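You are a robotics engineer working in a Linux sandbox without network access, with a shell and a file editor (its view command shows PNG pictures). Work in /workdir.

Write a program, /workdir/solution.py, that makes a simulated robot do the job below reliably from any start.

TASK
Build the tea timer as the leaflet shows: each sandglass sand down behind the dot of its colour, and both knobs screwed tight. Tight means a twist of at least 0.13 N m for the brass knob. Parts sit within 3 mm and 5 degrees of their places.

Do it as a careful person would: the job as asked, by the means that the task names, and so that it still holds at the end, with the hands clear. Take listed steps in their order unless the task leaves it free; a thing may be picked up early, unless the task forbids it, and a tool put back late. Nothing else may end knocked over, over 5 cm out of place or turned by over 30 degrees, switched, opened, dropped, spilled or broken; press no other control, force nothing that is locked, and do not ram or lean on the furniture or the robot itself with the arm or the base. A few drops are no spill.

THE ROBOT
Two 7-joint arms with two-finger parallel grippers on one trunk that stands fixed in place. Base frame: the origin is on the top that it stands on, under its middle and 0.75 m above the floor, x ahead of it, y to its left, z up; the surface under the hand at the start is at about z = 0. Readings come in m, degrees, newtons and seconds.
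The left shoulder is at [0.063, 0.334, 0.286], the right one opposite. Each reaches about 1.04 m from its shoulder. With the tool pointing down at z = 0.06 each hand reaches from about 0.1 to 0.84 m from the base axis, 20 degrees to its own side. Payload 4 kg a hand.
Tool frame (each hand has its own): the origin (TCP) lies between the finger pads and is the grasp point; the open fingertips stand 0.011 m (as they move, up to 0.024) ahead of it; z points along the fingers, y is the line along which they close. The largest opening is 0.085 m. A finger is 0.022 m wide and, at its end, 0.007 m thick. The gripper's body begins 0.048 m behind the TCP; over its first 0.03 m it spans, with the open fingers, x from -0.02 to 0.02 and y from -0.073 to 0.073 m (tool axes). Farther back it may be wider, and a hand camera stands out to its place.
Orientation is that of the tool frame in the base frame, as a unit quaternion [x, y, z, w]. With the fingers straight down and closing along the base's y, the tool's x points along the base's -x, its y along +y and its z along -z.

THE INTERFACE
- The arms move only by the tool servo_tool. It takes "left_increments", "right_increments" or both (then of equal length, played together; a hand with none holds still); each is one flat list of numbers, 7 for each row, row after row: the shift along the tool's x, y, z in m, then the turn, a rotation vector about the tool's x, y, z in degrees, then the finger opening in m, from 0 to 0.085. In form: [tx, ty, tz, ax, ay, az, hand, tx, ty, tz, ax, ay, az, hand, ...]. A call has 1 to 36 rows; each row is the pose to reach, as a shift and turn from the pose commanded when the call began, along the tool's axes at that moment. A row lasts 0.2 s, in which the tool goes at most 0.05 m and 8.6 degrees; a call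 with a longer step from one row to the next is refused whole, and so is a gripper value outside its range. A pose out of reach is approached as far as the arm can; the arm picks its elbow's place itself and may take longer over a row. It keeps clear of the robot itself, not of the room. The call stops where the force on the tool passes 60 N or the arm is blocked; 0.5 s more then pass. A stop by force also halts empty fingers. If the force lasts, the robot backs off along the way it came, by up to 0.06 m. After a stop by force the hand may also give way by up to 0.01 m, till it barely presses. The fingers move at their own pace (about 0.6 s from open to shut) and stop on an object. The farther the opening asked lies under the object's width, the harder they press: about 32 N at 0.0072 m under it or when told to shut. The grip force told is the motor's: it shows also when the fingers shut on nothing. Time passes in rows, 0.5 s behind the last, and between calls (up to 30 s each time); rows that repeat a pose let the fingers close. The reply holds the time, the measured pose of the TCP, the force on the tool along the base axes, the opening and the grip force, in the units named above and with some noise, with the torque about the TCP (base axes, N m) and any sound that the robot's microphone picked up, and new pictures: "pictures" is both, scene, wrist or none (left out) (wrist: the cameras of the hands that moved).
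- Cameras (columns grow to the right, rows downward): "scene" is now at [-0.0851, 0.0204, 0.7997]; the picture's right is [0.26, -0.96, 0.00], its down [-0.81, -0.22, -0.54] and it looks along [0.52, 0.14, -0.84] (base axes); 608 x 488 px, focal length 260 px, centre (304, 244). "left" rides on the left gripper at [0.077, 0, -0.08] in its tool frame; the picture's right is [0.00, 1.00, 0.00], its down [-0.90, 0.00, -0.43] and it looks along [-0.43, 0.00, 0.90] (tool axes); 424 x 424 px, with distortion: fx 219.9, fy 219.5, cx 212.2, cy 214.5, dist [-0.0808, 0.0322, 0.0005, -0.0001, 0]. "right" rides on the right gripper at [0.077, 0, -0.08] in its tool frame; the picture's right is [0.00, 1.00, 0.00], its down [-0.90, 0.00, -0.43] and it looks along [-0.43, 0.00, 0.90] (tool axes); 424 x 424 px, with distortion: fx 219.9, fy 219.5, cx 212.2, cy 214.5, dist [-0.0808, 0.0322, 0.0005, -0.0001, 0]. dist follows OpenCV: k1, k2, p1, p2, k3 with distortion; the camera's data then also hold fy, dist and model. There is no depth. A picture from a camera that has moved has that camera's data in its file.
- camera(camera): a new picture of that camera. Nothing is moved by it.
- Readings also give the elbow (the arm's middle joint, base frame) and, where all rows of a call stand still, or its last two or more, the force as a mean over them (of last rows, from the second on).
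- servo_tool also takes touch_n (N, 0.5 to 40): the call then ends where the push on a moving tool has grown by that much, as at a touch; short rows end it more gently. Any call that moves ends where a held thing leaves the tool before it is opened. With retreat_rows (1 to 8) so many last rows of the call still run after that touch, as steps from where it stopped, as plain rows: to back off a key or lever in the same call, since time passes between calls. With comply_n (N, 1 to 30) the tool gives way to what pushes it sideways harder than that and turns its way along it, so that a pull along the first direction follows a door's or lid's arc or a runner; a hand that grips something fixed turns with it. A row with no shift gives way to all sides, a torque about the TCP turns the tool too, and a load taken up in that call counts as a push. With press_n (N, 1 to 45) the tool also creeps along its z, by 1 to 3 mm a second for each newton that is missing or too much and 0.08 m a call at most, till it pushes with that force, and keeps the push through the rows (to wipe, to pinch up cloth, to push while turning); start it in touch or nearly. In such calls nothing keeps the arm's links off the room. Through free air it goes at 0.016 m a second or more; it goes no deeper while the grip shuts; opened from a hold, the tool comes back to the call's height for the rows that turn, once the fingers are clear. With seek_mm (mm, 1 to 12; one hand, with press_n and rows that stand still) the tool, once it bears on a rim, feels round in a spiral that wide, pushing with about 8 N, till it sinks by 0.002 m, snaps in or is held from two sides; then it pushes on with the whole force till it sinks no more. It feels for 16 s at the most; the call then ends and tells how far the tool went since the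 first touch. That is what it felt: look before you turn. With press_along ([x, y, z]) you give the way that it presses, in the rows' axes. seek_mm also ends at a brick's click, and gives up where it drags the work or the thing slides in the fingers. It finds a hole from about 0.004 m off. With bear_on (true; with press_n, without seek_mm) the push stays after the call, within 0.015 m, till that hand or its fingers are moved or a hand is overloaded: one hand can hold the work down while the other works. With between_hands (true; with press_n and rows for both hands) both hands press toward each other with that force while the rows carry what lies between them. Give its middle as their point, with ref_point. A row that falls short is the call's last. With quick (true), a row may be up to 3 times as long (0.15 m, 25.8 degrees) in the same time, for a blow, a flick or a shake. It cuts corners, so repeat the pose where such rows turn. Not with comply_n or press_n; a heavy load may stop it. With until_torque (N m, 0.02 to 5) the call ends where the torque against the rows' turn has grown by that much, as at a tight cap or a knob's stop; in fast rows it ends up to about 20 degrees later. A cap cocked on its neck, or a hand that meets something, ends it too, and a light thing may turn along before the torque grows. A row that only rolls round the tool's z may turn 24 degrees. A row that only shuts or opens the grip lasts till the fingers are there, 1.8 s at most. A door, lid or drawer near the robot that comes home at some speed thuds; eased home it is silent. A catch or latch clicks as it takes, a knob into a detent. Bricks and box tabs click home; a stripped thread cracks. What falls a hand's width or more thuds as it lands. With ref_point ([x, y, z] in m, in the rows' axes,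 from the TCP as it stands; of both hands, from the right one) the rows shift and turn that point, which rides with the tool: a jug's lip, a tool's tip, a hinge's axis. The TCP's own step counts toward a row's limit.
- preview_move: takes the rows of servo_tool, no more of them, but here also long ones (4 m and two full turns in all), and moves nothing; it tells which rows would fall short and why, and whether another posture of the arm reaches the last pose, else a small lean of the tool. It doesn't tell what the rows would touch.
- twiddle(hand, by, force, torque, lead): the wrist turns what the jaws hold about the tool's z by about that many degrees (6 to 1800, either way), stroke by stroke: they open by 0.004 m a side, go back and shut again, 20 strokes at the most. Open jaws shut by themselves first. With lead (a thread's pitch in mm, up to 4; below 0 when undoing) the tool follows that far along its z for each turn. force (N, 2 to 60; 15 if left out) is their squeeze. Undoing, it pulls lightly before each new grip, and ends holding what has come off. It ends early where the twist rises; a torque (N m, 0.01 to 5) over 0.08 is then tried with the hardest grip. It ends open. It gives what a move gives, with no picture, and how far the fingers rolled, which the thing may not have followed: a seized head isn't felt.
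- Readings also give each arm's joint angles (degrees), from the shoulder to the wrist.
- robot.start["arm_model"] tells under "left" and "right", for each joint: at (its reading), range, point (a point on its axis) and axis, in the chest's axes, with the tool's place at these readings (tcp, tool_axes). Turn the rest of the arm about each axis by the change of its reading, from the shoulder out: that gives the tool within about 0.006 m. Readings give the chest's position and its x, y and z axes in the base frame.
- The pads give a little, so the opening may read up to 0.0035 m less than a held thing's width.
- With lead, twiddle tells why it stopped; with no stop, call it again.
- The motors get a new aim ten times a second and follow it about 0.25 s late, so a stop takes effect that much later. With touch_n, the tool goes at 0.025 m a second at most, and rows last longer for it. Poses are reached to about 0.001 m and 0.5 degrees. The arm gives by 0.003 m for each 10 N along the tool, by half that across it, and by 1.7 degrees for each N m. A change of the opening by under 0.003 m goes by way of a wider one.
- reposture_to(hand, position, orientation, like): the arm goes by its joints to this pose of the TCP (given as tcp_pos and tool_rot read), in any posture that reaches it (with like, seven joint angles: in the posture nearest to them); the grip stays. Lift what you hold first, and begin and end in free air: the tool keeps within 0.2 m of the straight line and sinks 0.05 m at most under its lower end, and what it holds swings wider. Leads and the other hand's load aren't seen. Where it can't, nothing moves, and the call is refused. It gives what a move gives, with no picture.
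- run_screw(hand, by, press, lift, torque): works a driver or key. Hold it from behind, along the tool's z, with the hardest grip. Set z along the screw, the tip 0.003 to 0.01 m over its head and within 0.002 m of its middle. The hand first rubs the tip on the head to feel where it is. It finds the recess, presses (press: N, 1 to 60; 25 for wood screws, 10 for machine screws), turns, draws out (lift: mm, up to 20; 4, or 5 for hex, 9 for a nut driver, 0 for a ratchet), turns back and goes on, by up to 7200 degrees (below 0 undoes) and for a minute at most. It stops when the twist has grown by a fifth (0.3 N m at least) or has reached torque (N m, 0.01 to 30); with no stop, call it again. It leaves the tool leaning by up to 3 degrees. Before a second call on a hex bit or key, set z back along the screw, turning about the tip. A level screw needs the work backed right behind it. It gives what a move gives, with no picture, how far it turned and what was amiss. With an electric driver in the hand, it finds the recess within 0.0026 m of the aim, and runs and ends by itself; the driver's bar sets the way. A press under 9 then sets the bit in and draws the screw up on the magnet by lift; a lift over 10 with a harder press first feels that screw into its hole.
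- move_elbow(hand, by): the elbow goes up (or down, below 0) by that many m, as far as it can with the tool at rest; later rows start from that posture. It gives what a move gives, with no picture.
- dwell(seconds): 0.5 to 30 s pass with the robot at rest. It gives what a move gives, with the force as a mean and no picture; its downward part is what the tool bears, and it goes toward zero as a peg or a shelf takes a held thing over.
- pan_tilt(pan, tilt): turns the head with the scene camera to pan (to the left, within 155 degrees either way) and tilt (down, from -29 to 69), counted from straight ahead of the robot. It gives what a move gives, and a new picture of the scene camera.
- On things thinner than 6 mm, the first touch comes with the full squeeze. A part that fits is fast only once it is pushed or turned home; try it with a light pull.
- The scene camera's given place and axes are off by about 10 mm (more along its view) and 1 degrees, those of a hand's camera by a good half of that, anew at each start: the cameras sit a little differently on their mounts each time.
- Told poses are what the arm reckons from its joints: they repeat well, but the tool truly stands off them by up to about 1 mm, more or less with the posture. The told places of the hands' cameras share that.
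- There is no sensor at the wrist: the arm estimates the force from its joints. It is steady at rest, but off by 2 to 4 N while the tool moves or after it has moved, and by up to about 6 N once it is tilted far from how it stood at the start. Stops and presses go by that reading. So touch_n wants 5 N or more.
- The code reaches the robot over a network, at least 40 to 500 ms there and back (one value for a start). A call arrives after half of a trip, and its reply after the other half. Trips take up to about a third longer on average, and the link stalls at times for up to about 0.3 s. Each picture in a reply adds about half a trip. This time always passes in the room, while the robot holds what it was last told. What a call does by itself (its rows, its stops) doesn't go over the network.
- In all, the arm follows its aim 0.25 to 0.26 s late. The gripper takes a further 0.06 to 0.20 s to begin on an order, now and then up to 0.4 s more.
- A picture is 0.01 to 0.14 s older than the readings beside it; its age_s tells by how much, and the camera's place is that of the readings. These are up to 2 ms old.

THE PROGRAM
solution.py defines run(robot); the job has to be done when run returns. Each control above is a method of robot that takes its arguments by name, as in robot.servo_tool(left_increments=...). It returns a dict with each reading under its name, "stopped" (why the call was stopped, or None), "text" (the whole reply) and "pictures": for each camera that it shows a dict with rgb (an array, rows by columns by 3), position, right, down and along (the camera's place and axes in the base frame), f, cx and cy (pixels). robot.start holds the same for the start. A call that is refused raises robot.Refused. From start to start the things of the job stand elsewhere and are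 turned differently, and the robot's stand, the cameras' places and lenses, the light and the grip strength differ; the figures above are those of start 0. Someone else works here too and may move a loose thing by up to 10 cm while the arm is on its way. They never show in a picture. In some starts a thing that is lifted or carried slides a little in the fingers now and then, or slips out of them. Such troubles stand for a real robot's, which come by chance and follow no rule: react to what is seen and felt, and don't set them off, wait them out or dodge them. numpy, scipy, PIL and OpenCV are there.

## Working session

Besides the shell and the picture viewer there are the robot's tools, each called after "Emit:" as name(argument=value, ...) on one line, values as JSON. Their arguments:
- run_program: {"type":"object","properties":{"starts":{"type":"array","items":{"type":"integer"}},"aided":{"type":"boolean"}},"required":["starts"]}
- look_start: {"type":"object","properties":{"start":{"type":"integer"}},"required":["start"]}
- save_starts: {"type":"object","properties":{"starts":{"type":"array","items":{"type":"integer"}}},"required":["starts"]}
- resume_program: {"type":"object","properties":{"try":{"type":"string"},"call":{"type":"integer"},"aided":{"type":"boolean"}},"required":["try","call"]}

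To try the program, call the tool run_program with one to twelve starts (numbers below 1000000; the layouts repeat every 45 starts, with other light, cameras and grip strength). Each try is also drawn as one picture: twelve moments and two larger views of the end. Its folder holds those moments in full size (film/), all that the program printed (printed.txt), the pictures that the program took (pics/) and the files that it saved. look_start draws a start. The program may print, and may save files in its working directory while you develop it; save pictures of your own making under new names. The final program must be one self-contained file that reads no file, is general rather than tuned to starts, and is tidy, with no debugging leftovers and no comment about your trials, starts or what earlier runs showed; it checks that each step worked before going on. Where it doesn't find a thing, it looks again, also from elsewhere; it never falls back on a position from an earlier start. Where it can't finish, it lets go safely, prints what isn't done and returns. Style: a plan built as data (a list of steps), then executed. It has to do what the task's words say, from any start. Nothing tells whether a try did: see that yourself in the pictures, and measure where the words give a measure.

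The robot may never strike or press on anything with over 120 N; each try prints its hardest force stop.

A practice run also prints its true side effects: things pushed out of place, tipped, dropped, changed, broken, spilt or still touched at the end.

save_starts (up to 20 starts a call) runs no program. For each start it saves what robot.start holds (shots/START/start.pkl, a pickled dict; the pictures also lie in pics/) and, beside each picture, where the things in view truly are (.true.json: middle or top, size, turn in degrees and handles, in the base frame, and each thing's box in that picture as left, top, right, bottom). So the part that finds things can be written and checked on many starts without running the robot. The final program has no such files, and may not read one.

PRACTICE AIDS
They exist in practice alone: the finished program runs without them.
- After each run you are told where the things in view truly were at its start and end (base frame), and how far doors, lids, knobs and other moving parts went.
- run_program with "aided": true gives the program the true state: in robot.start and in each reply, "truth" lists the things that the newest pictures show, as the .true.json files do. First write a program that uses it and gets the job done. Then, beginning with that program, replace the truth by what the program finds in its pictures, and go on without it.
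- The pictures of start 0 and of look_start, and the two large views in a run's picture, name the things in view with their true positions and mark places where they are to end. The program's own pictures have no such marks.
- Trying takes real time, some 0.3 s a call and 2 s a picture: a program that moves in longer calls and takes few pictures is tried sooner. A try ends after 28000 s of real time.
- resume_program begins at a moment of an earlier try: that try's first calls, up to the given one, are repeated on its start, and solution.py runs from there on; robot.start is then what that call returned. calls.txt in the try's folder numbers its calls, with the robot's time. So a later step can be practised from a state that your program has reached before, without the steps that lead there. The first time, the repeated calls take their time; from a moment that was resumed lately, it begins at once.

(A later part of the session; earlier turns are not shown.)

View /workdir/v/m0.png

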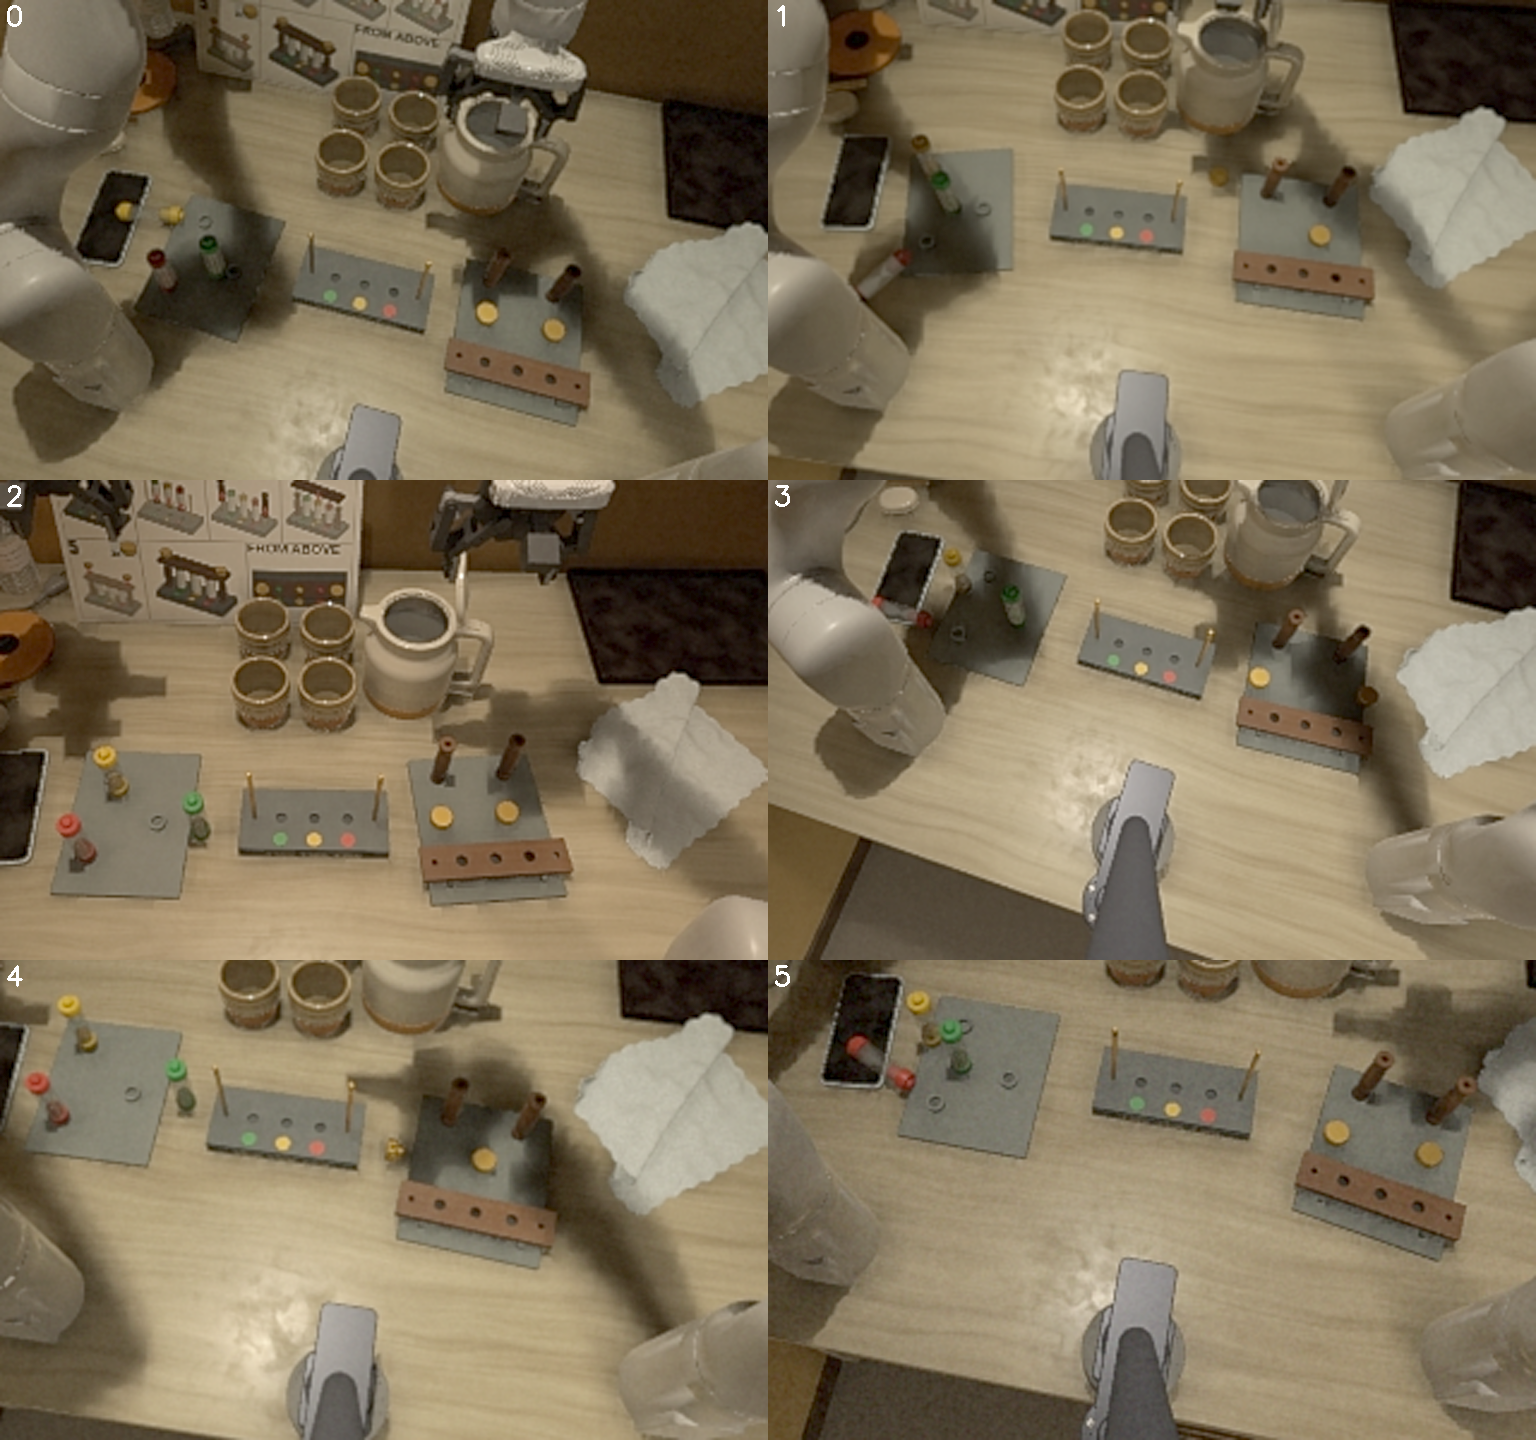

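View /workdir/v/m1.png

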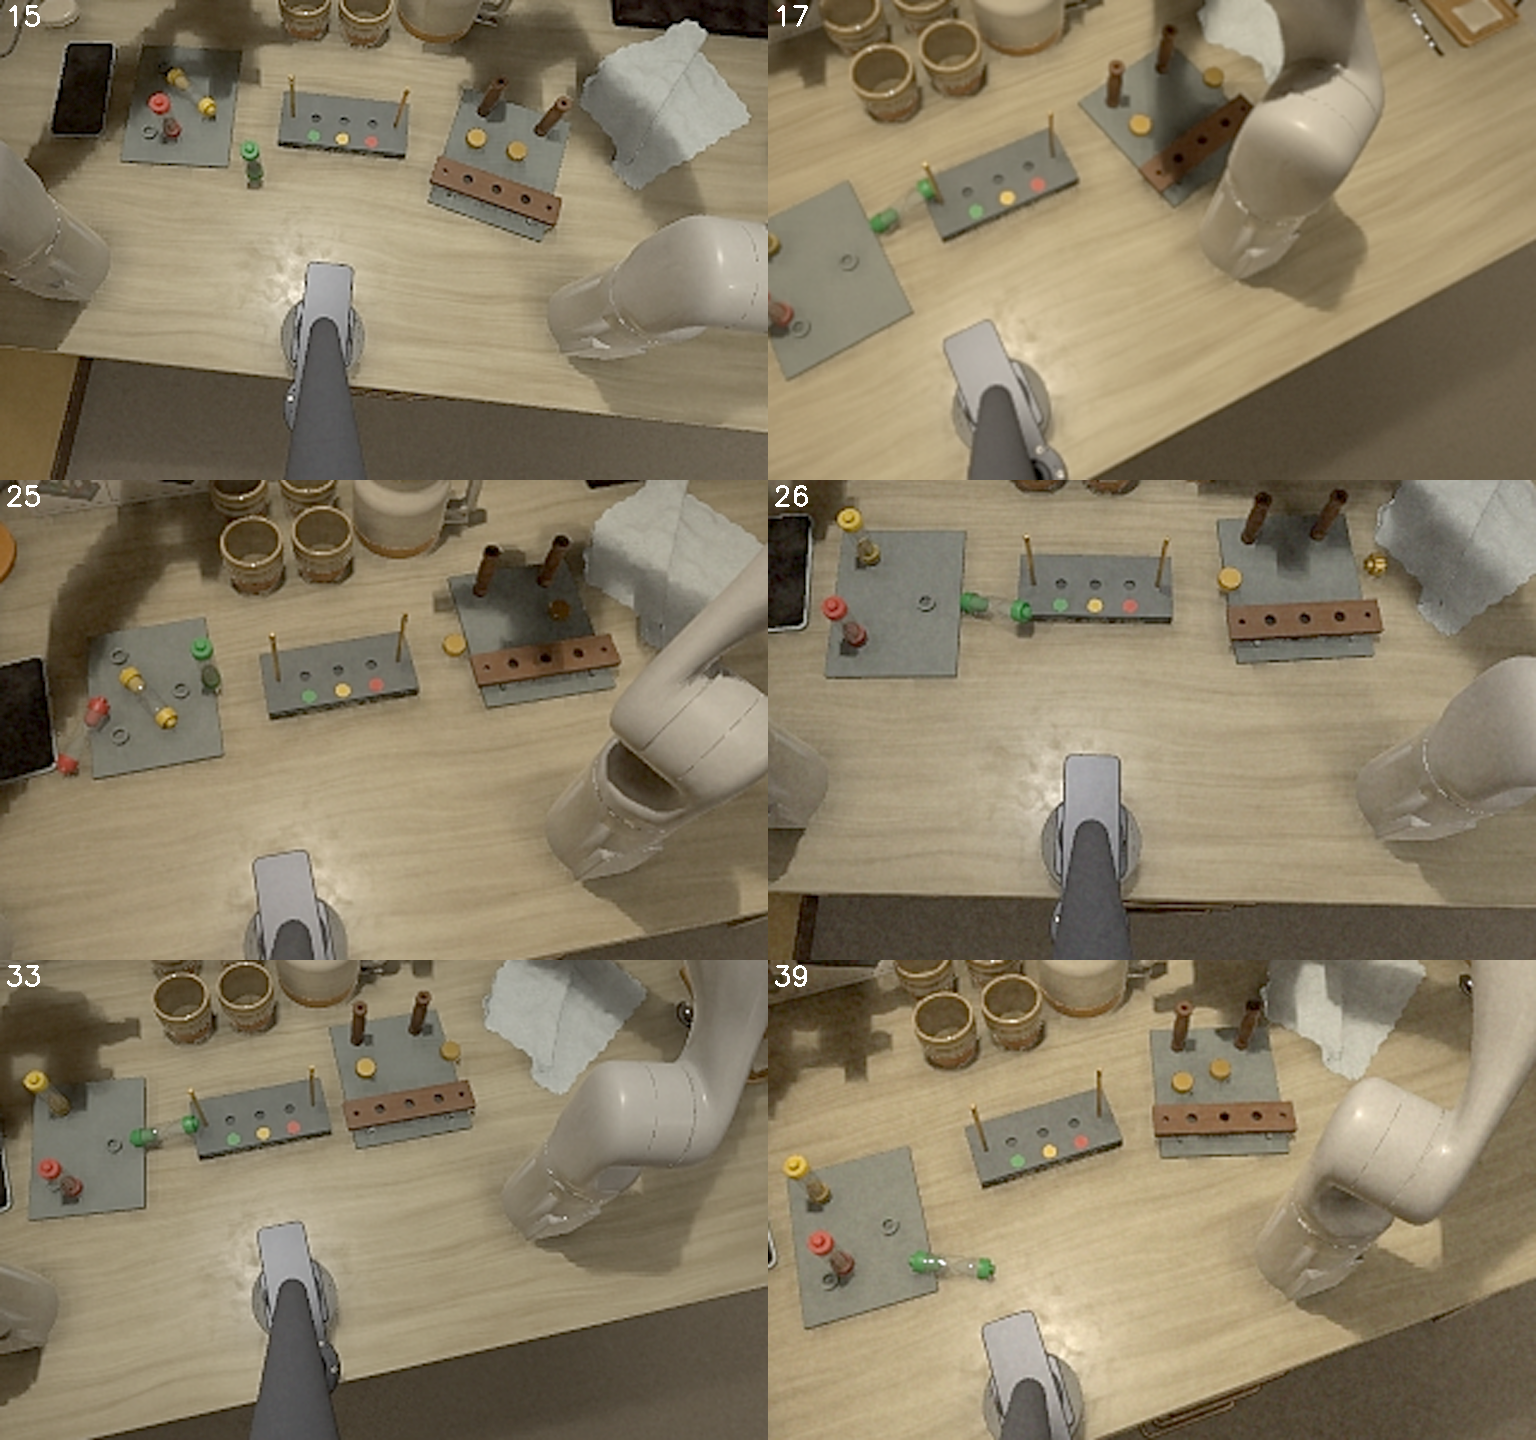

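```bash
cd /workdir; mkdir -p dev; cat > dev/base.py <<'E'
import numpy as np, cv2, pickle
from scipy.spatial.transform import Rotation as Rot
DOWN = np.array([[-1.,0,0],[0,1,0],[0,0,-1]])
def rz(a): return Rot.from_euler('z',a,degrees=True).as_matrix()
def ry(a): return Rot.from_euler('y',a,degrees=True).as_matrix()
def rx(a): return Rot.from_euler('x',a,degrees=True).as_matrix()
class H:
    def __init__(s,robot):
        s.r=robot; s.last=robot.start; s.n=0
        s.open={'left':0.085,'right':0.085}
    def pose(s,h):
        return np.array(s.last[h+'_tcp_pos']),Rot.from_quat(s.last[h+'_tool_rot']).as_matrix()
    def move(s,h,p,R=None,op=None,step=0.04,hold=1,**kw):
        p=np.array(p,float)
        for _ in range(5):
            p0,R0=s.pose(h)
            if R is None: R=R0
            if op is not None: s.open[h]=op
            d=R0.T@(p-p0); w=Rot.from_matrix(R0.T@R).as_rotvec(degrees=True)
            n=int(max(1,np.ceil(np.linalg.norm(d)/step),np.ceil(np.linalg.norm(w)/8)))
            rows=[[*(d*i/n),*(w*i/n),s.open[h]] for i in range(1,n+1)]
            more=len(rows)>36-hold
            rows=rows[:36-hold]; rows+= [rows[-1]]*hold
            s.last=s.r.servo_tool(**{h+'_increments':[float(x) for r in rows for x in r]},**kw)
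            if s.last['stopped']: print('stopped',s.last['stopped'])
            if not more or s.last['stopped']: break
        return s.last
    def snap(s,h,name):
        r=s.r.camera(camera=h); pic=r['pictures'][h]
        pickle.dump({'pic':pic,'pose':s.pose(h) if h!='scene' else None,'truth':r.get('truth')},open(f'{name}.pkl','wb'))
        return pic
E
cat dev/base.py > solution.py; cat >> solution.py <<'E'
def run(robot):
    h=H(robot)
    h.move('right',[0.35,-0.25,0.3],DOWN)
    for i,(y,z) in enumerate([(0.205,0.27),(0.33,0.30),(0.2,0.30),(0.08,0.30),(0.33,0.2),(0.2,0.2),(0.1,0.22)]):
        h.move('left',[0.40 if i==0 else 0.49,y,z],ry(-40)@DOWN)
        print(h.last['text'])
        h.snap('left',f'leaf{i}')
    h.move('left',[0.3,0.3,0.25],DOWN)
    h.move('left',[0.28,0.3,0.16],DOWN); h.snap('left','a')
    h.move('left',[0.22,0.28,0.13],ry(-20)@DOWN); h.snap('left','b')
    h.move('left',[0.3,0.06,0.2],DOWN); h.snap('left','c')
    h.move('left',[0.28,0.06,0.13],DOWN); h.snap('left','d')
    h.move('left',[0.28,0.4,0.25],DOWN)
    h.move('right',[0.28,-0.16,0.2],DOWN); h.snap('right','e')
    h.move('right',[0.26,-0.16,0.13],DOWN); h.snap('right','f')
    h.move('right',[0.2,-0.16,0.08],DOWN); h.snap('right','g')
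    r=robot.pan_tilt(pan=0,tilt=65); print(r.keys())
E
```

```text
(no output)
```

Emit:
run_program(starts=[0], aided=true)

```text
start 0: the program ran to its end; ended at 52 s after 32 calls; force stops 0; side effects: pressed on wallx- with the arm or base; picture: runs/005_start0/film.png
truly, at the start (base frame, m): red sandglass middle [0.182, 0.305, 0.057], turned -93.0 degrees; green sandglass middle [0.218, 0.25, 0.056], turned 29.0 degrees; yellow sandglass middle [0.274, 0.371, 0.021], turned 12.0 degrees; turned pillar middle [0.3, -0.113, 0.05], turned -90.0 degrees; turned pillar middle [0.3, -0.198, 0.05], turned -90.0 degrees; walnut top plate middle [0.182, -0.157, 0.022], turned -90.0 degrees; brass knob middle [0.247, -0.113, 0.018], turned 180.0 degrees; brass knob middle [0.247, -0.198, 0.018], turned 180.0 degrees; kettle lid middle [0.456, -0.122, 0.207], turned to 80.0 degrees (shut 0.0, open 80.0); electric kettle middle [0.461, -0.09, 0.074], turned -99.0 degrees; bottle cap middle [0.65, 0.523, 0.174], turned -52.0 degrees; stoneware cup middle [0.419, 0.037, 0.035], turned 111.0 degrees; tea timer leaflet middle [0.632, 0.205, 0.147], turned -90.0 degrees; kettle switch middle [0.451, -0.151, 0.016], turned to 0.0 degrees (shut 0.0, open 14.0); stoneware cup middle [0.518, 0.037, 0.035], turned -23.0 degrees; water bottle middle [0.65, 0.523, 0.089], turned -52.0 degrees
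truly, at the end (base frame, m): red sandglass middle [0.182, 0.305, 0.057], turned -93.0 degrees; green sandglass middle [0.218, 0.25, 0.056], turned 29.0 degrees; yellow sandglass middle [0.274, 0.371, 0.021], turned 12.0 degrees; turned pillar middle [0.3, -0.113, 0.05], turned -90.0 degrees; turned pillar middle [0.3, -0.198, 0.05], turned -90.0 degrees; walnut top plate middle [0.182, -0.157, 0.022], turned -90.0 degrees; brass knob middle [0.247, -0.113, 0.018], turned 180.0 degrees; brass knob middle [0.247, -0.198, 0.018], turned 180.0 degrees; pillar board middle [0.235, -0.158, 0.012], turned -90.0 degrees; sandglass board middle [0.23, 0.263, 0.008], turned -93.0 degrees; slate timer foot middle [0.245, 0.05, 0.065], turned -90.0 degrees; stoneware cup middle [0.419, 0.125, 0.035], turned 44.0 degrees; kettle switch middle [0.451, -0.151, 0.016], turned to 0.0 degrees (shut 0.0, open 14.0); electric kettle middle [0.461, -0.09, 0.074], turned -99.0 degrees; mobile phone middle [0.263, 0.429, 0.005], turned -84.0 degrees; kettle lid middle [0.456, -0.122, 0.207], turned to 80.0 degrees (shut 0.0, open 80.0)
truly, parts that move: kettle lid turns from 0 (shut) to 80 (open) degrees: 80 at the start, 80 to 80 on the way, 80 at the end; kettle switch turns from 0 (shut) to 14 (open) degrees: 0 at the start, 0 to 0 on the way, 0 at the end; earbud case lid turns from 0 (shut) to 100 (open) degrees: -0 at the start, -0 to -0 on the way, -0 at the end; kettle lid button slides from 0 (shut) to 3 (open) mm: -0 at the start, -0 to -0 on the way, -0 at the end
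 0.3, 0.7, 107.7, 0.0, 72.1, 164.6]
right_elbow: [0.0641, -0.335, 0.707]
left joints allow a turn about the tool's z of: [260.0, -170.0]
chest position: [-0.0001, -0.0001, 0.2858]
chest axes: [[1.0, 0.0, 0.0], [0.0, 1.0, 0.0], [0.0, 0.0, 1.0]]
head pan, tilt: [15.2, 57.4]
time_s: 19.6
left_tcp_pos: [0.4897, 0.1995, 0.1991]
left_tool_rot: [-0.001, 0.94, -0.001, 0.34]
left_ft_force: [0.7, -0.1, -0.9]
left_wrist_torque: [0.07, -0.11, 0.15]
left_opening: 0.0852
left_grip_force: 0.1
left_joint angles: [83.3, 21.6, 69.4, 135.2, -104.3, 6.4, -100.0]
left_elbow: [0.0879, 0.1722, 0.675]
right_tcp_pos: [0.3498, -0.2497, 0.2998]
right_tool_rot: [0.001, 1.0, -0.001, -0.001]
right_ft_force: [0.2, 2.5, 1.1]
right_wrist_torque: [-0.25, 0.12, -0.02]
right_opening: 0.0852
right_grip_force: 0.1
right_joint angles: [15.9, 0.3, 0.7, 107.7, 0.0, 72.1, 164.6]
right_elbow: [0.0641, -0.335, 0.707]
left joints allow a turn about the tool's z of: [290.0, -140.0]
chest position: [-0.0001, -0.0001, 0.2858]
chest axes: [[1.0, 0.0, 0.0], [0.0, 1.0, 0.0], [0.0, 0.0, 1.0]]
head pan, tilt: [15.2, 57.4]
time_s: 22.3
left_tcp_pos: [0.4903, 0.1002, 0.2199]
left_tool_rot: [0.001, 0.94, 0.003, 0.34]
left_ft_force: [0.6, 1.2, -1.3]
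left_wrist_torque: [-0.18, 0.1, 0.07]
left_opening: 0.0852
left_grip_force: 0.1
left_joint angles: [71.0, 17.3, 32.6, 122.6, -125.1, -20.3, -90.6]
left_elbow: [0.108, 0.2111, 0.687]
right_tcp_pos: [0.3499, -0.2497, 0.2998]
right_tool_rot: [0.001, 1.0, -0.001, -0.001]
right_ft_force: [-1.0, 1.9, 0.0]
right_wrist_torque: [-0.16, -0.01, -0.01]
right_opening: 0.0852
right_grip_force: 0.1
right_joint angles: [15.9, 0.3, 0.7, 107.7, 0.0, 72.1, 164.6]
right_elbow: [0.0641, -0.3339, 0.7071]
left joints allow a turn about the tool's z of: [280.0, -130.0]
chest position: [-0.0001, -0.0001, 0.2858]
chest axes: [[1.0, 0.0, 0.0], [0.0, 1.0, 0.0], [0.0, 0.0, 1.0]]
head pan, tilt: [15.2, 57.4]
stopped stopped in row 7 (left hand): the arm was blocked (upper arm on something outside); the commanded pose is now the measured one
dict_keys(['stopped', 'text', 'time_s', 'left_tcp_pos', 'left_tool_rot', 'left_ft_force', 'left_wrist_torque', 'left_opening', 'left_grip_force', 'left_joint angles', 'left_elbow', 'right_tcp_pos', 'right_tool_rot', 'right_ft_force', 'right_wrist_torque', 'right_opening', 'right_grip_force', 'right_joint angles', 'right_elbow', 'chest position', 'chest axes', 'head pan, tilt', 'hardest press of base, trunk or arm so far', 'stops so far', 'truth', 'pictures'])
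```

View /workdir/runs/005_start0/film.png

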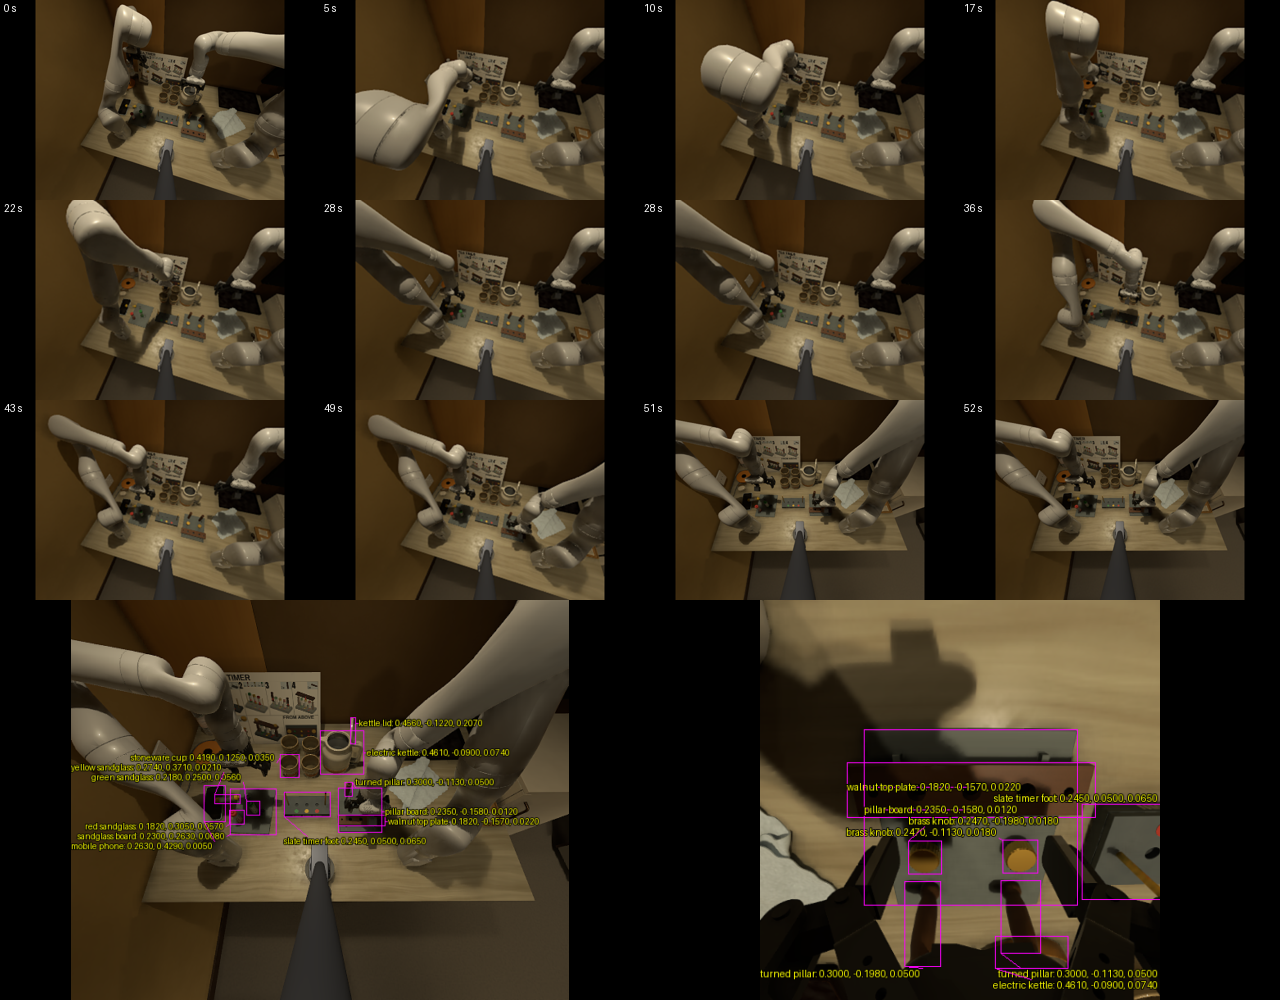

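```bash
cd /workdir/runs/005_start0; ls . pics film; cat calls.txt | cut -c1-250
```

```text
.:
a.pkl
b.pkl
c.pkl
calls.txt
d.pkl
e.pkl
f.pkl
film
film.png
g.pkl
leaf0.pkl
leaf1.pkl
leaf2.pkl
leaf3.pkl
leaf4.pkl
leaf5.pkl
leaf6.pkl
pics
printed.txt
solution.py

film:
00_0s.png
01_5s.png
02_10s.png
03_17s.png
04_22s.png
05_28s.png
06_28s.png
07_36s.png
08_43s.png
09_49s.png
10_51s.png
11_52s.png

pics:
000_left.json
000_left.png
000_right.json
000_right.png
000_scene.json
000_scene.png
004_left.json
004_left.png
006_left.json
006_left.png
009_left.json
009_left.png
011_left.json
011_left.png
014_left.json
014_left.png
016_left.json
016_left.png
019_left.json
019_left.png
023_left.json
023_left.png
025_left.json
025_left.png
028_left.json
028_left.png
030_left.json
030_left.png
034_right.json
034_right.png
036_right.json
036_right.png
039_right.json
039_right.png
040_scene.json
040_scene.png
1 2.0 s servo_tool
2 5.1 s servo_tool
3 5.5 s camera
4 7.8 s servo_tool
5 8.3 s camera
6 10.5 s servo_tool
7 11.0 s camera
8 12.9 s servo_tool
9 13.3 s camera
10 16.9 s servo_tool
11 17.4 s camera
12 19.6 s servo_tool
13 20.0 s camera
14 22.3 s servo_tool
15 22.8 s camera
16 25.8 s servo_tool
17 28.4 s servo_tool
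18 28.9 s camera
19 31.1 s servo_tool
20 31.5 s camera
21 36.3 s servo_tool
22 36.8 s camera
23 38.8 s servo_tool
24 39.3 s camera
25 42.5 s servo_tool
26 44.5 s servo_tool
27 45.0 s camera
28 46.8 s servo_tool
29 47.2 s camera
30 49.1 s servo_tool
31 49.6 s camera
32 51.4 s pan_tilt
```

```bash
cd /workdir; cat > dev/show.py <<'E'
import pickle,sys,cv2,numpy as np
# show.py out scale cols files...
out=sys.argv[1]; sc=float(sys.argv[2]); cols=int(sys.argv[3]); ims=[]
for f in sys.argv[4:]:
    if f.endswith('.pkl'): im=pickle.load(open(f,'rb'))['pic']['rgb'][...,::-1]
    else: im=cv2.imread(f)
    if im.shape[0]==424: im=im[::-1,::-1]
    im=cv2.resize(np.ascontiguousarray(im),None,fx=sc,fy=sc,interpolation=cv2.INTER_CUBIC)
    im=(255*(im/255.)**0.65).astype(np.uint8)
    cv2.putText(im,f.split('/')[-1][:-4],(5,18),0,0.6,(255,255,255),1)
    ims.append(im)
H=max(i.shape[0] for i in ims);W=max(i.shape[1] for i in ims)
ims=[cv2.copyMakeBorder(i,0,H-i.shape[0],0,W-i.shape[1],0) for i in ims]
while len(ims)%cols: ims.append(ims[0]*0)
cv2.imwrite(out,np.vstack([np.hstack(ims[i:i+cols]) for i in range(0,len(ims),cols)]))
E
R=runs/005_start0; python3 dev/show.py v/a.png 1.9 2 $R/leaf0.pkl $R/leaf1.pkl $R/leaf2.pkl $R/leaf3.pkl;  python3 dev/show.py v/b.png 1.9 2 $R/leaf4.pkl $R/leaf5.pkl $R/leaf6.pkl $R/a.pkl
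```

```text
(no output)
```

View /workdir/v/a.png

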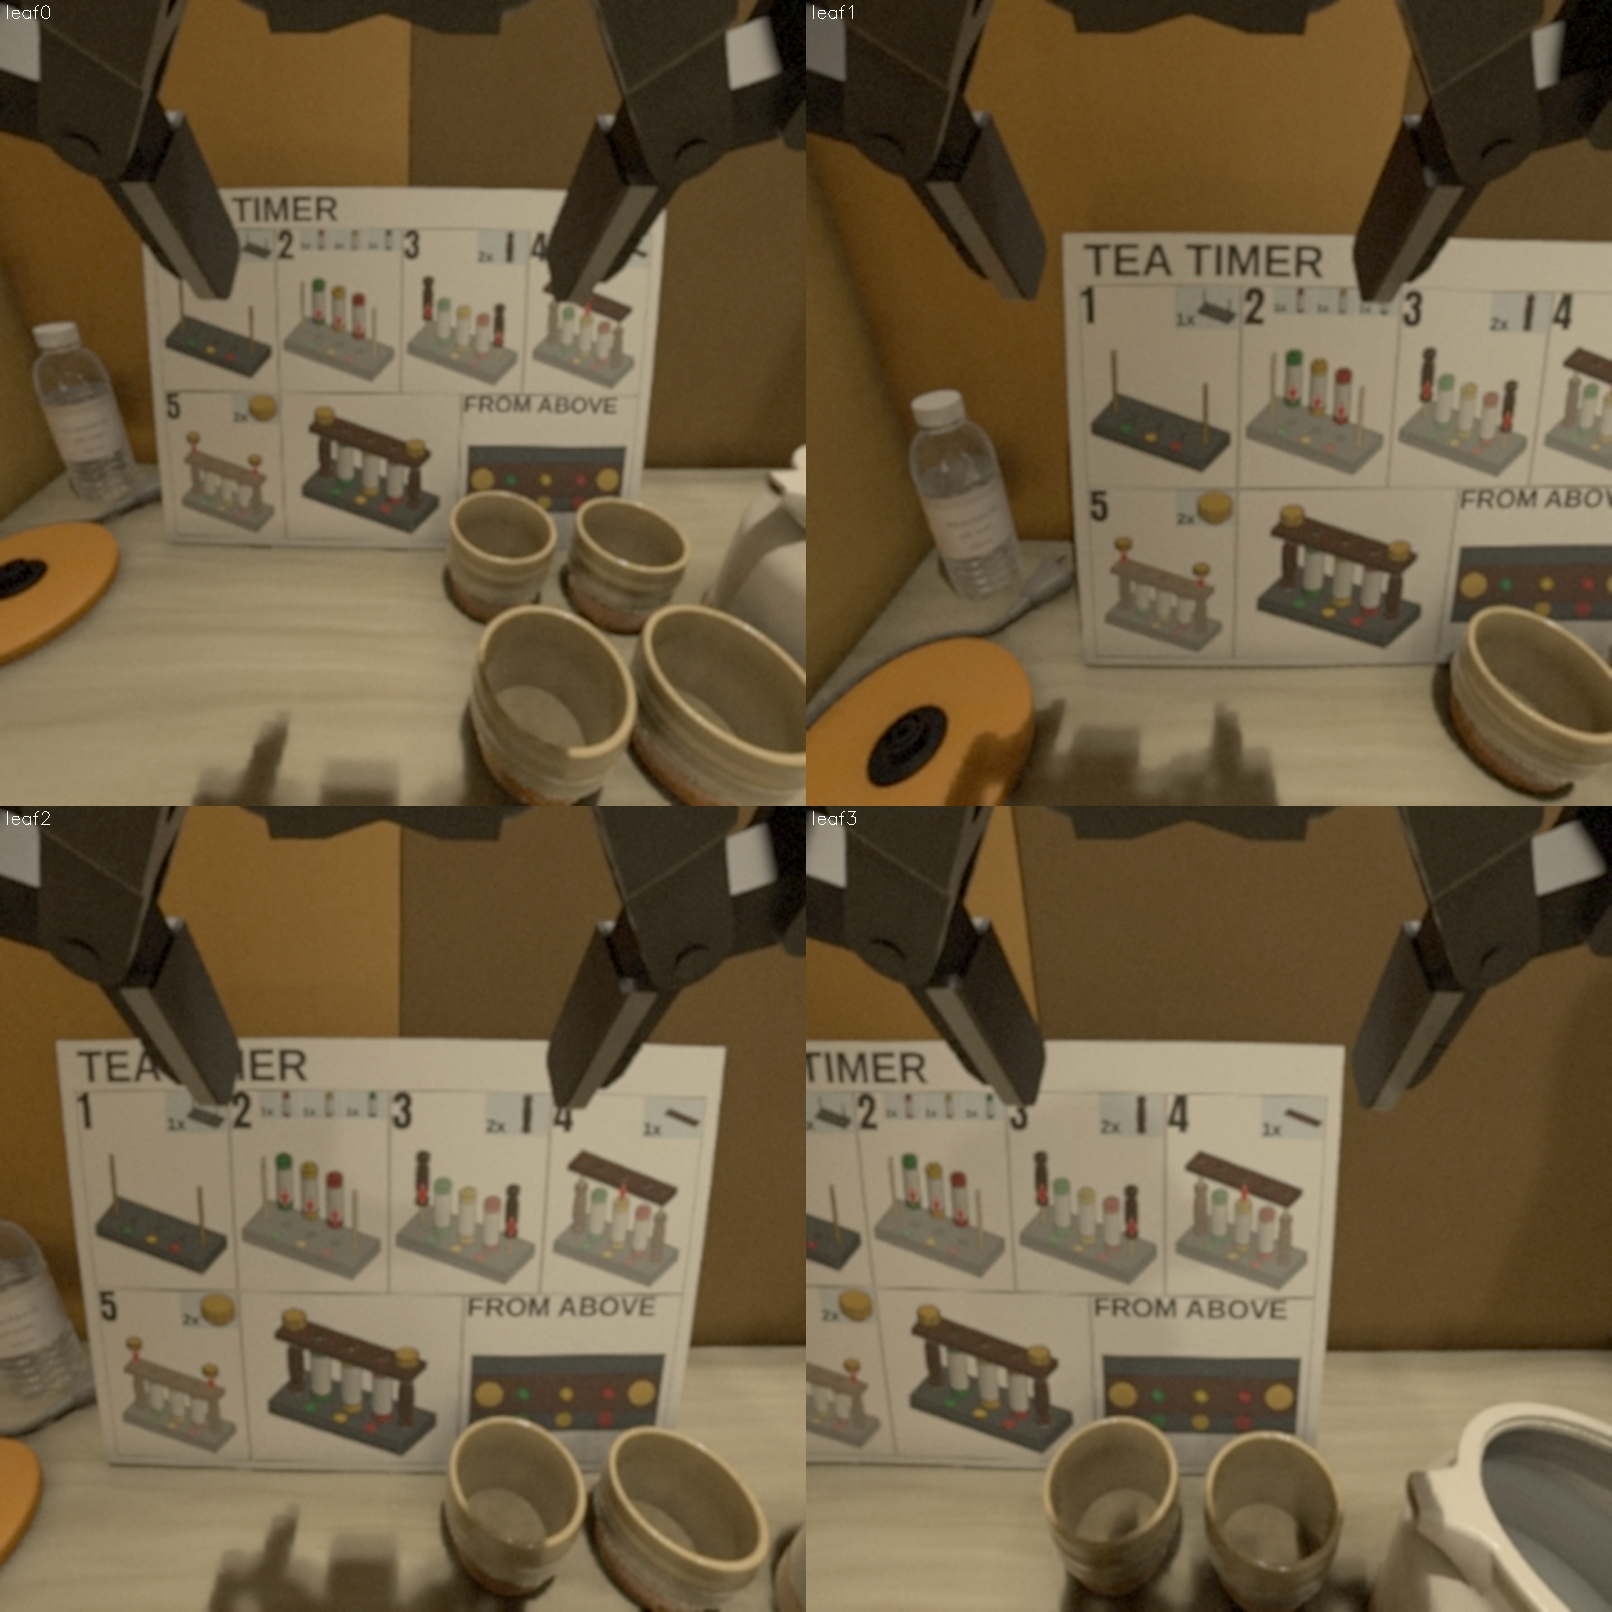

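View /workdir/v/b.png

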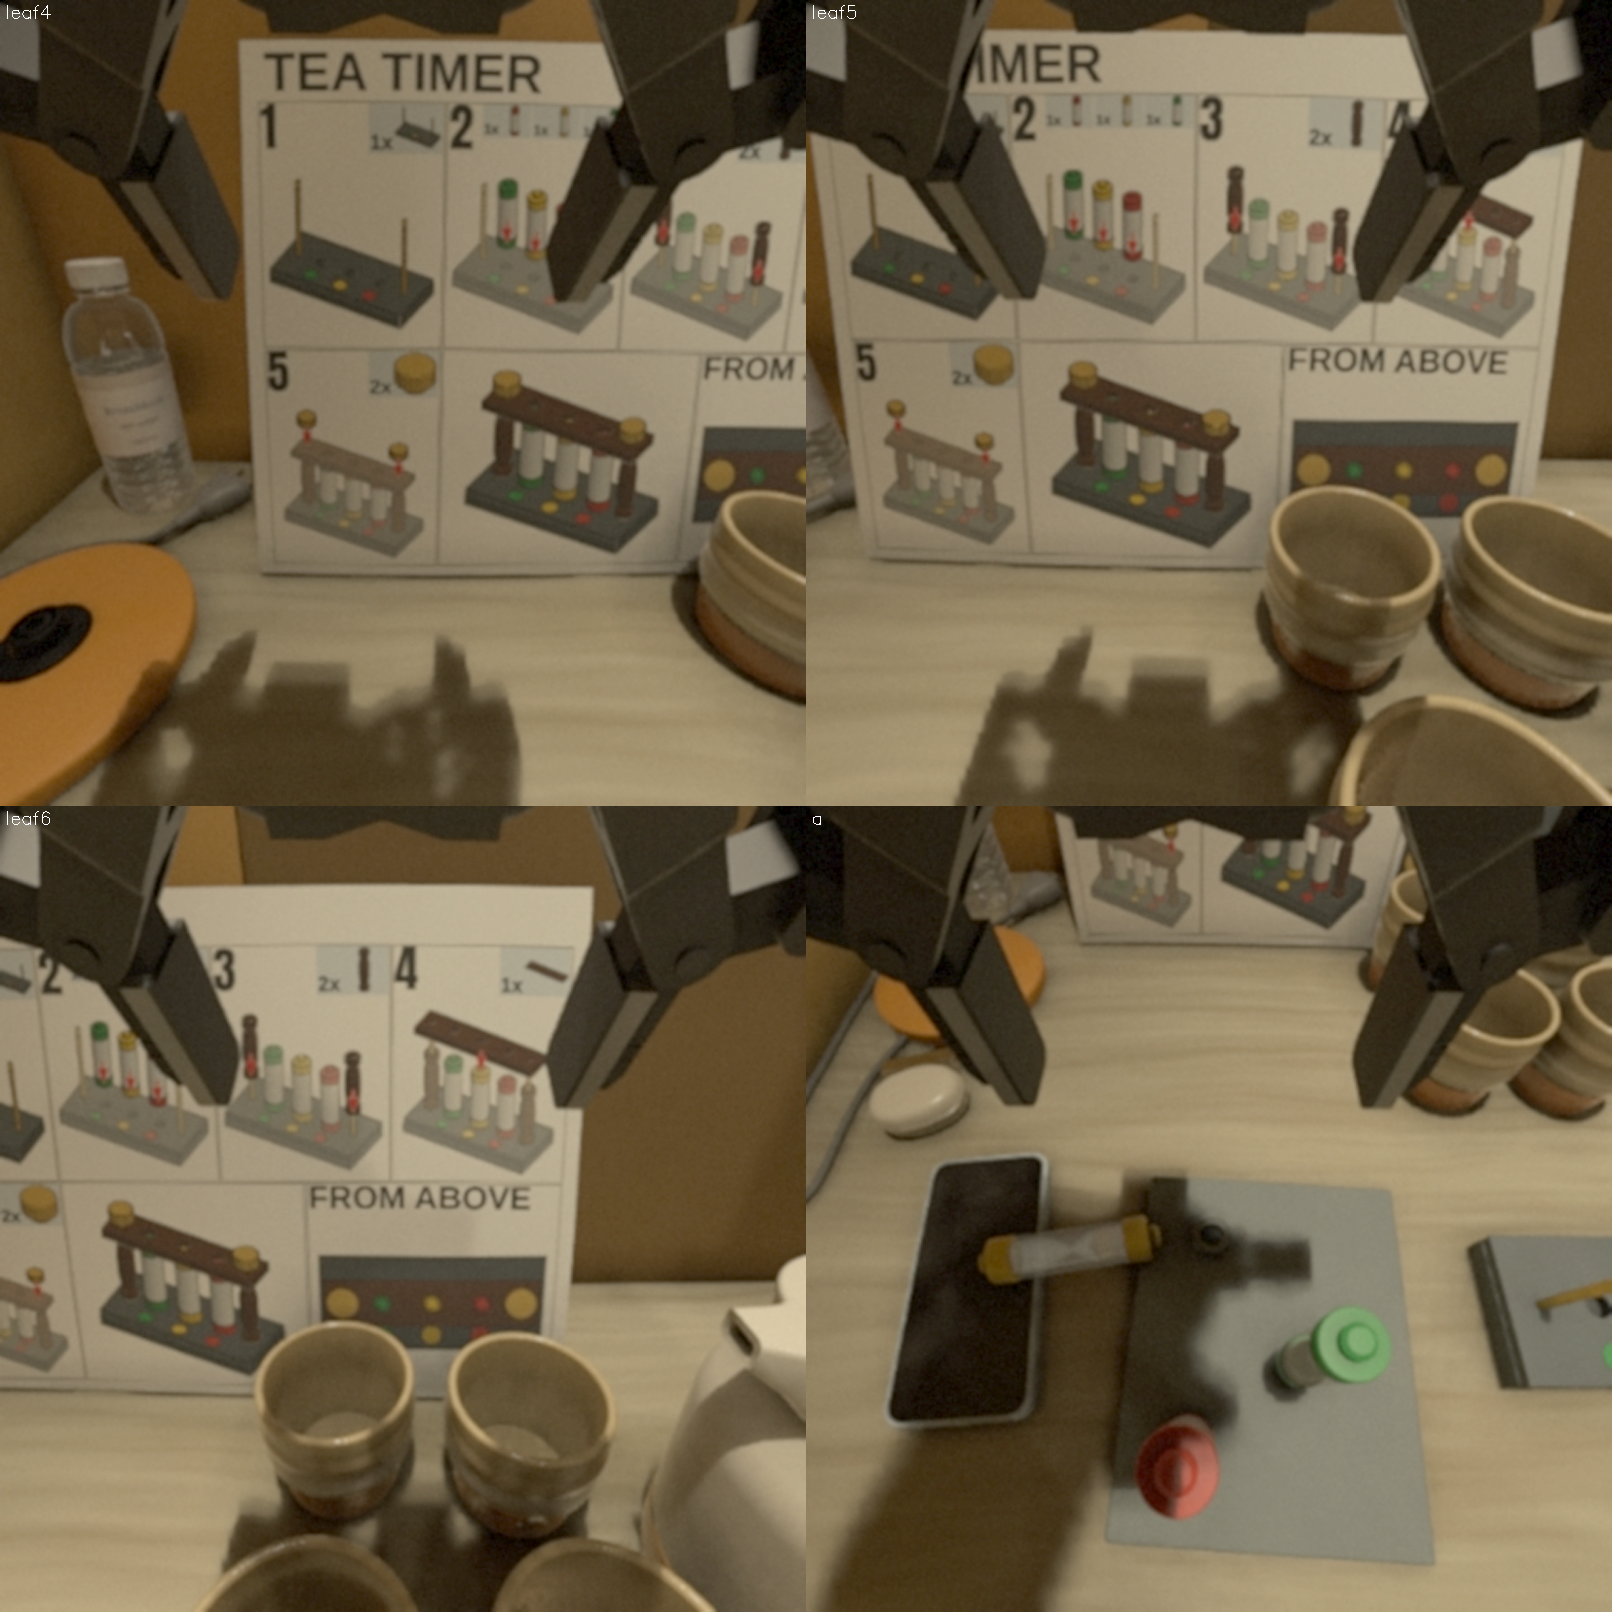

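```bash
cd /workdir; R=runs/005_start0; python3 dev/show.py v/a.png 1.6 2 $R/b.pkl $R/d.pkl $R/f.pkl $R/g.pkl; python3 - <<'E'
import pickle,cv2,numpy as np
R='/workdir/runs/005_start0/'
def crop(n,x0,y0,x1,y1,s):
    im=pickle.load(open(R+n+'.pkl','rb'))['pic']['rgb'][::-1,::-1,::-1]
    c=cv2.resize(np.ascontiguousarray(im[y0:y1,x0:x1]),None,fx=s,fy=s,interpolation=cv2.INTER_CUBIC)
    return (255*(c/255.)**0.6).astype(np.uint8)
a=crop('a',80,195,200,275,6); b=crop('leaf5',200,70,300,150,6)
cv2.imwrite('/workdir/v/b.png',np.hstack([a,b]))
d=pickle.load(open(R+'d.pkl','rb'))
for t in d['truth'] if isinstance(d['truth'],list) else d['truth']['things']: print(t)
E
```

```text
{'name': 'red sandglass', 'centre': [0.182, 0.305, 0.057], 'size': [0.024, 0.024, 0.096], 'yaw': -93.0, 'tilt': 0, 'foot_top_z': [0.009, 0.105]}
{'name': 'green sandglass', 'centre': [0.218, 0.25, 0.056], 'size': [0.024, 0.024, 0.096], 'yaw': 29.0, 'tilt': 0, 'foot_top_z': [0.008, 0.104]}
{'name': 'yellow sandglass', 'centre': [0.274, 0.371, 0.021], 'size': [0.024, 0.024, 0.096], 'yaw': 12.0, 'tilt': 88, 'foot_top_z': [0.006, 0.036]}
{'name': 'turned pillar', 'centre': [0.3, -0.113, 0.05], 'size': [0.02, 0.02, 0.085], 'yaw': -90.0, 'tilt': 0, 'foot_top_z': [0.008, 0.093]}
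{'name': 'turned pillar', 'centre': [0.3, -0.198, 0.05], 'size': [0.02, 0.02, 0.085], 'yaw': -90.0, 'tilt': 0, 'foot_top_z': [0.008, 0.093]}
{'name': 'walnut top plate', 'centre': [0.182, -0.157, 0.022], 'size': [0.174, 0.04, 0.011], 'yaw': -90.0, 'tilt': 0, 'foot_top_z': [0.016, 0.027]}
{'name': 'brass knob', 'centre': [0.247, -0.113, 0.018], 'size': [0.027, 0.027, 0.019], 'yaw': 180.0, 'tilt': 0, 'foot_top_z': [0.008, 0.027]}
{'name': 'brass knob', 'centre': [0.247, -0.198, 0.018], 'size': [0.027, 0.027, 0.019], 'yaw': 180.0, 'tilt': 0, 'foot_top_z': [0.008, 0.027]}
{'name': 'slate timer foot', 'centre': [0.245, 0.05, 0.065], 'size': [0.18, 0.08, 0.131], 'yaw': -90.0, 'tilt': 0, 'foot_top_z': [0.0, 0.131]}
{'name': 'stoneware cup', 'centre': [0.419, 0.037, 0.035], 'size': [0.075, 0.077, 0.071], 'yaw': 111.0, 'tilt': 0, 'foot_top_z': [0.0, 0.071]}
{'name': 'kettle lid', 'centre': [0.456, -0.122, 0.207], 'handles': [[0.449, -0.125, 0.213]], 'moves': 'turns', 'axis': [0.99, -0.16, 0.0], 'pivot': [0.454, -0.134, 0.148], 'now': 80.0, 'shut_open': [0.0, 80.0]}
{'name': 'stoneware cup', 'centre': [0.419, 0.125, 0.035], 'size': [0.075, 0.077, 0.071], 'yaw': 44.0, 'tilt': 0, 'foot_top_z': [0.0, 0.071]}
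{'name': 'electric kettle', 'centre': [0.461, -0.09, 0.074], 'size': [0.172, 0.124, 0.147], 'yaw': -99.0, 'tilt': 0, 'foot_top_z': [0.0, 0.147], 'handles': [[0.449, -0.167, 0.088]]}
{'name': 'sandglass board', 'centre': [0.23, 0.263, 0.008], 'size': [0.15, 0.19, 0.015], 'yaw': -93.0, 'tilt': 0, 'foot_top_z': [0.0, 0.015]}
{'name': 'stoneware cup', 'centre': [0.518, 0.037, 0.035], 'size': [0.075, 0.077, 0.071], 'yaw': -23.0, 'tilt': 0, 'foot_top_z': [0.0, 0.071]}
{'name': 'pillar board', 'centre': [0.235, -0.158, 0.012], 'size': [0.16, 0.19, 0.024], 'yaw': -90.0, 'tilt': 0, 'foot_top_z': [0.0, 0.024]}
```

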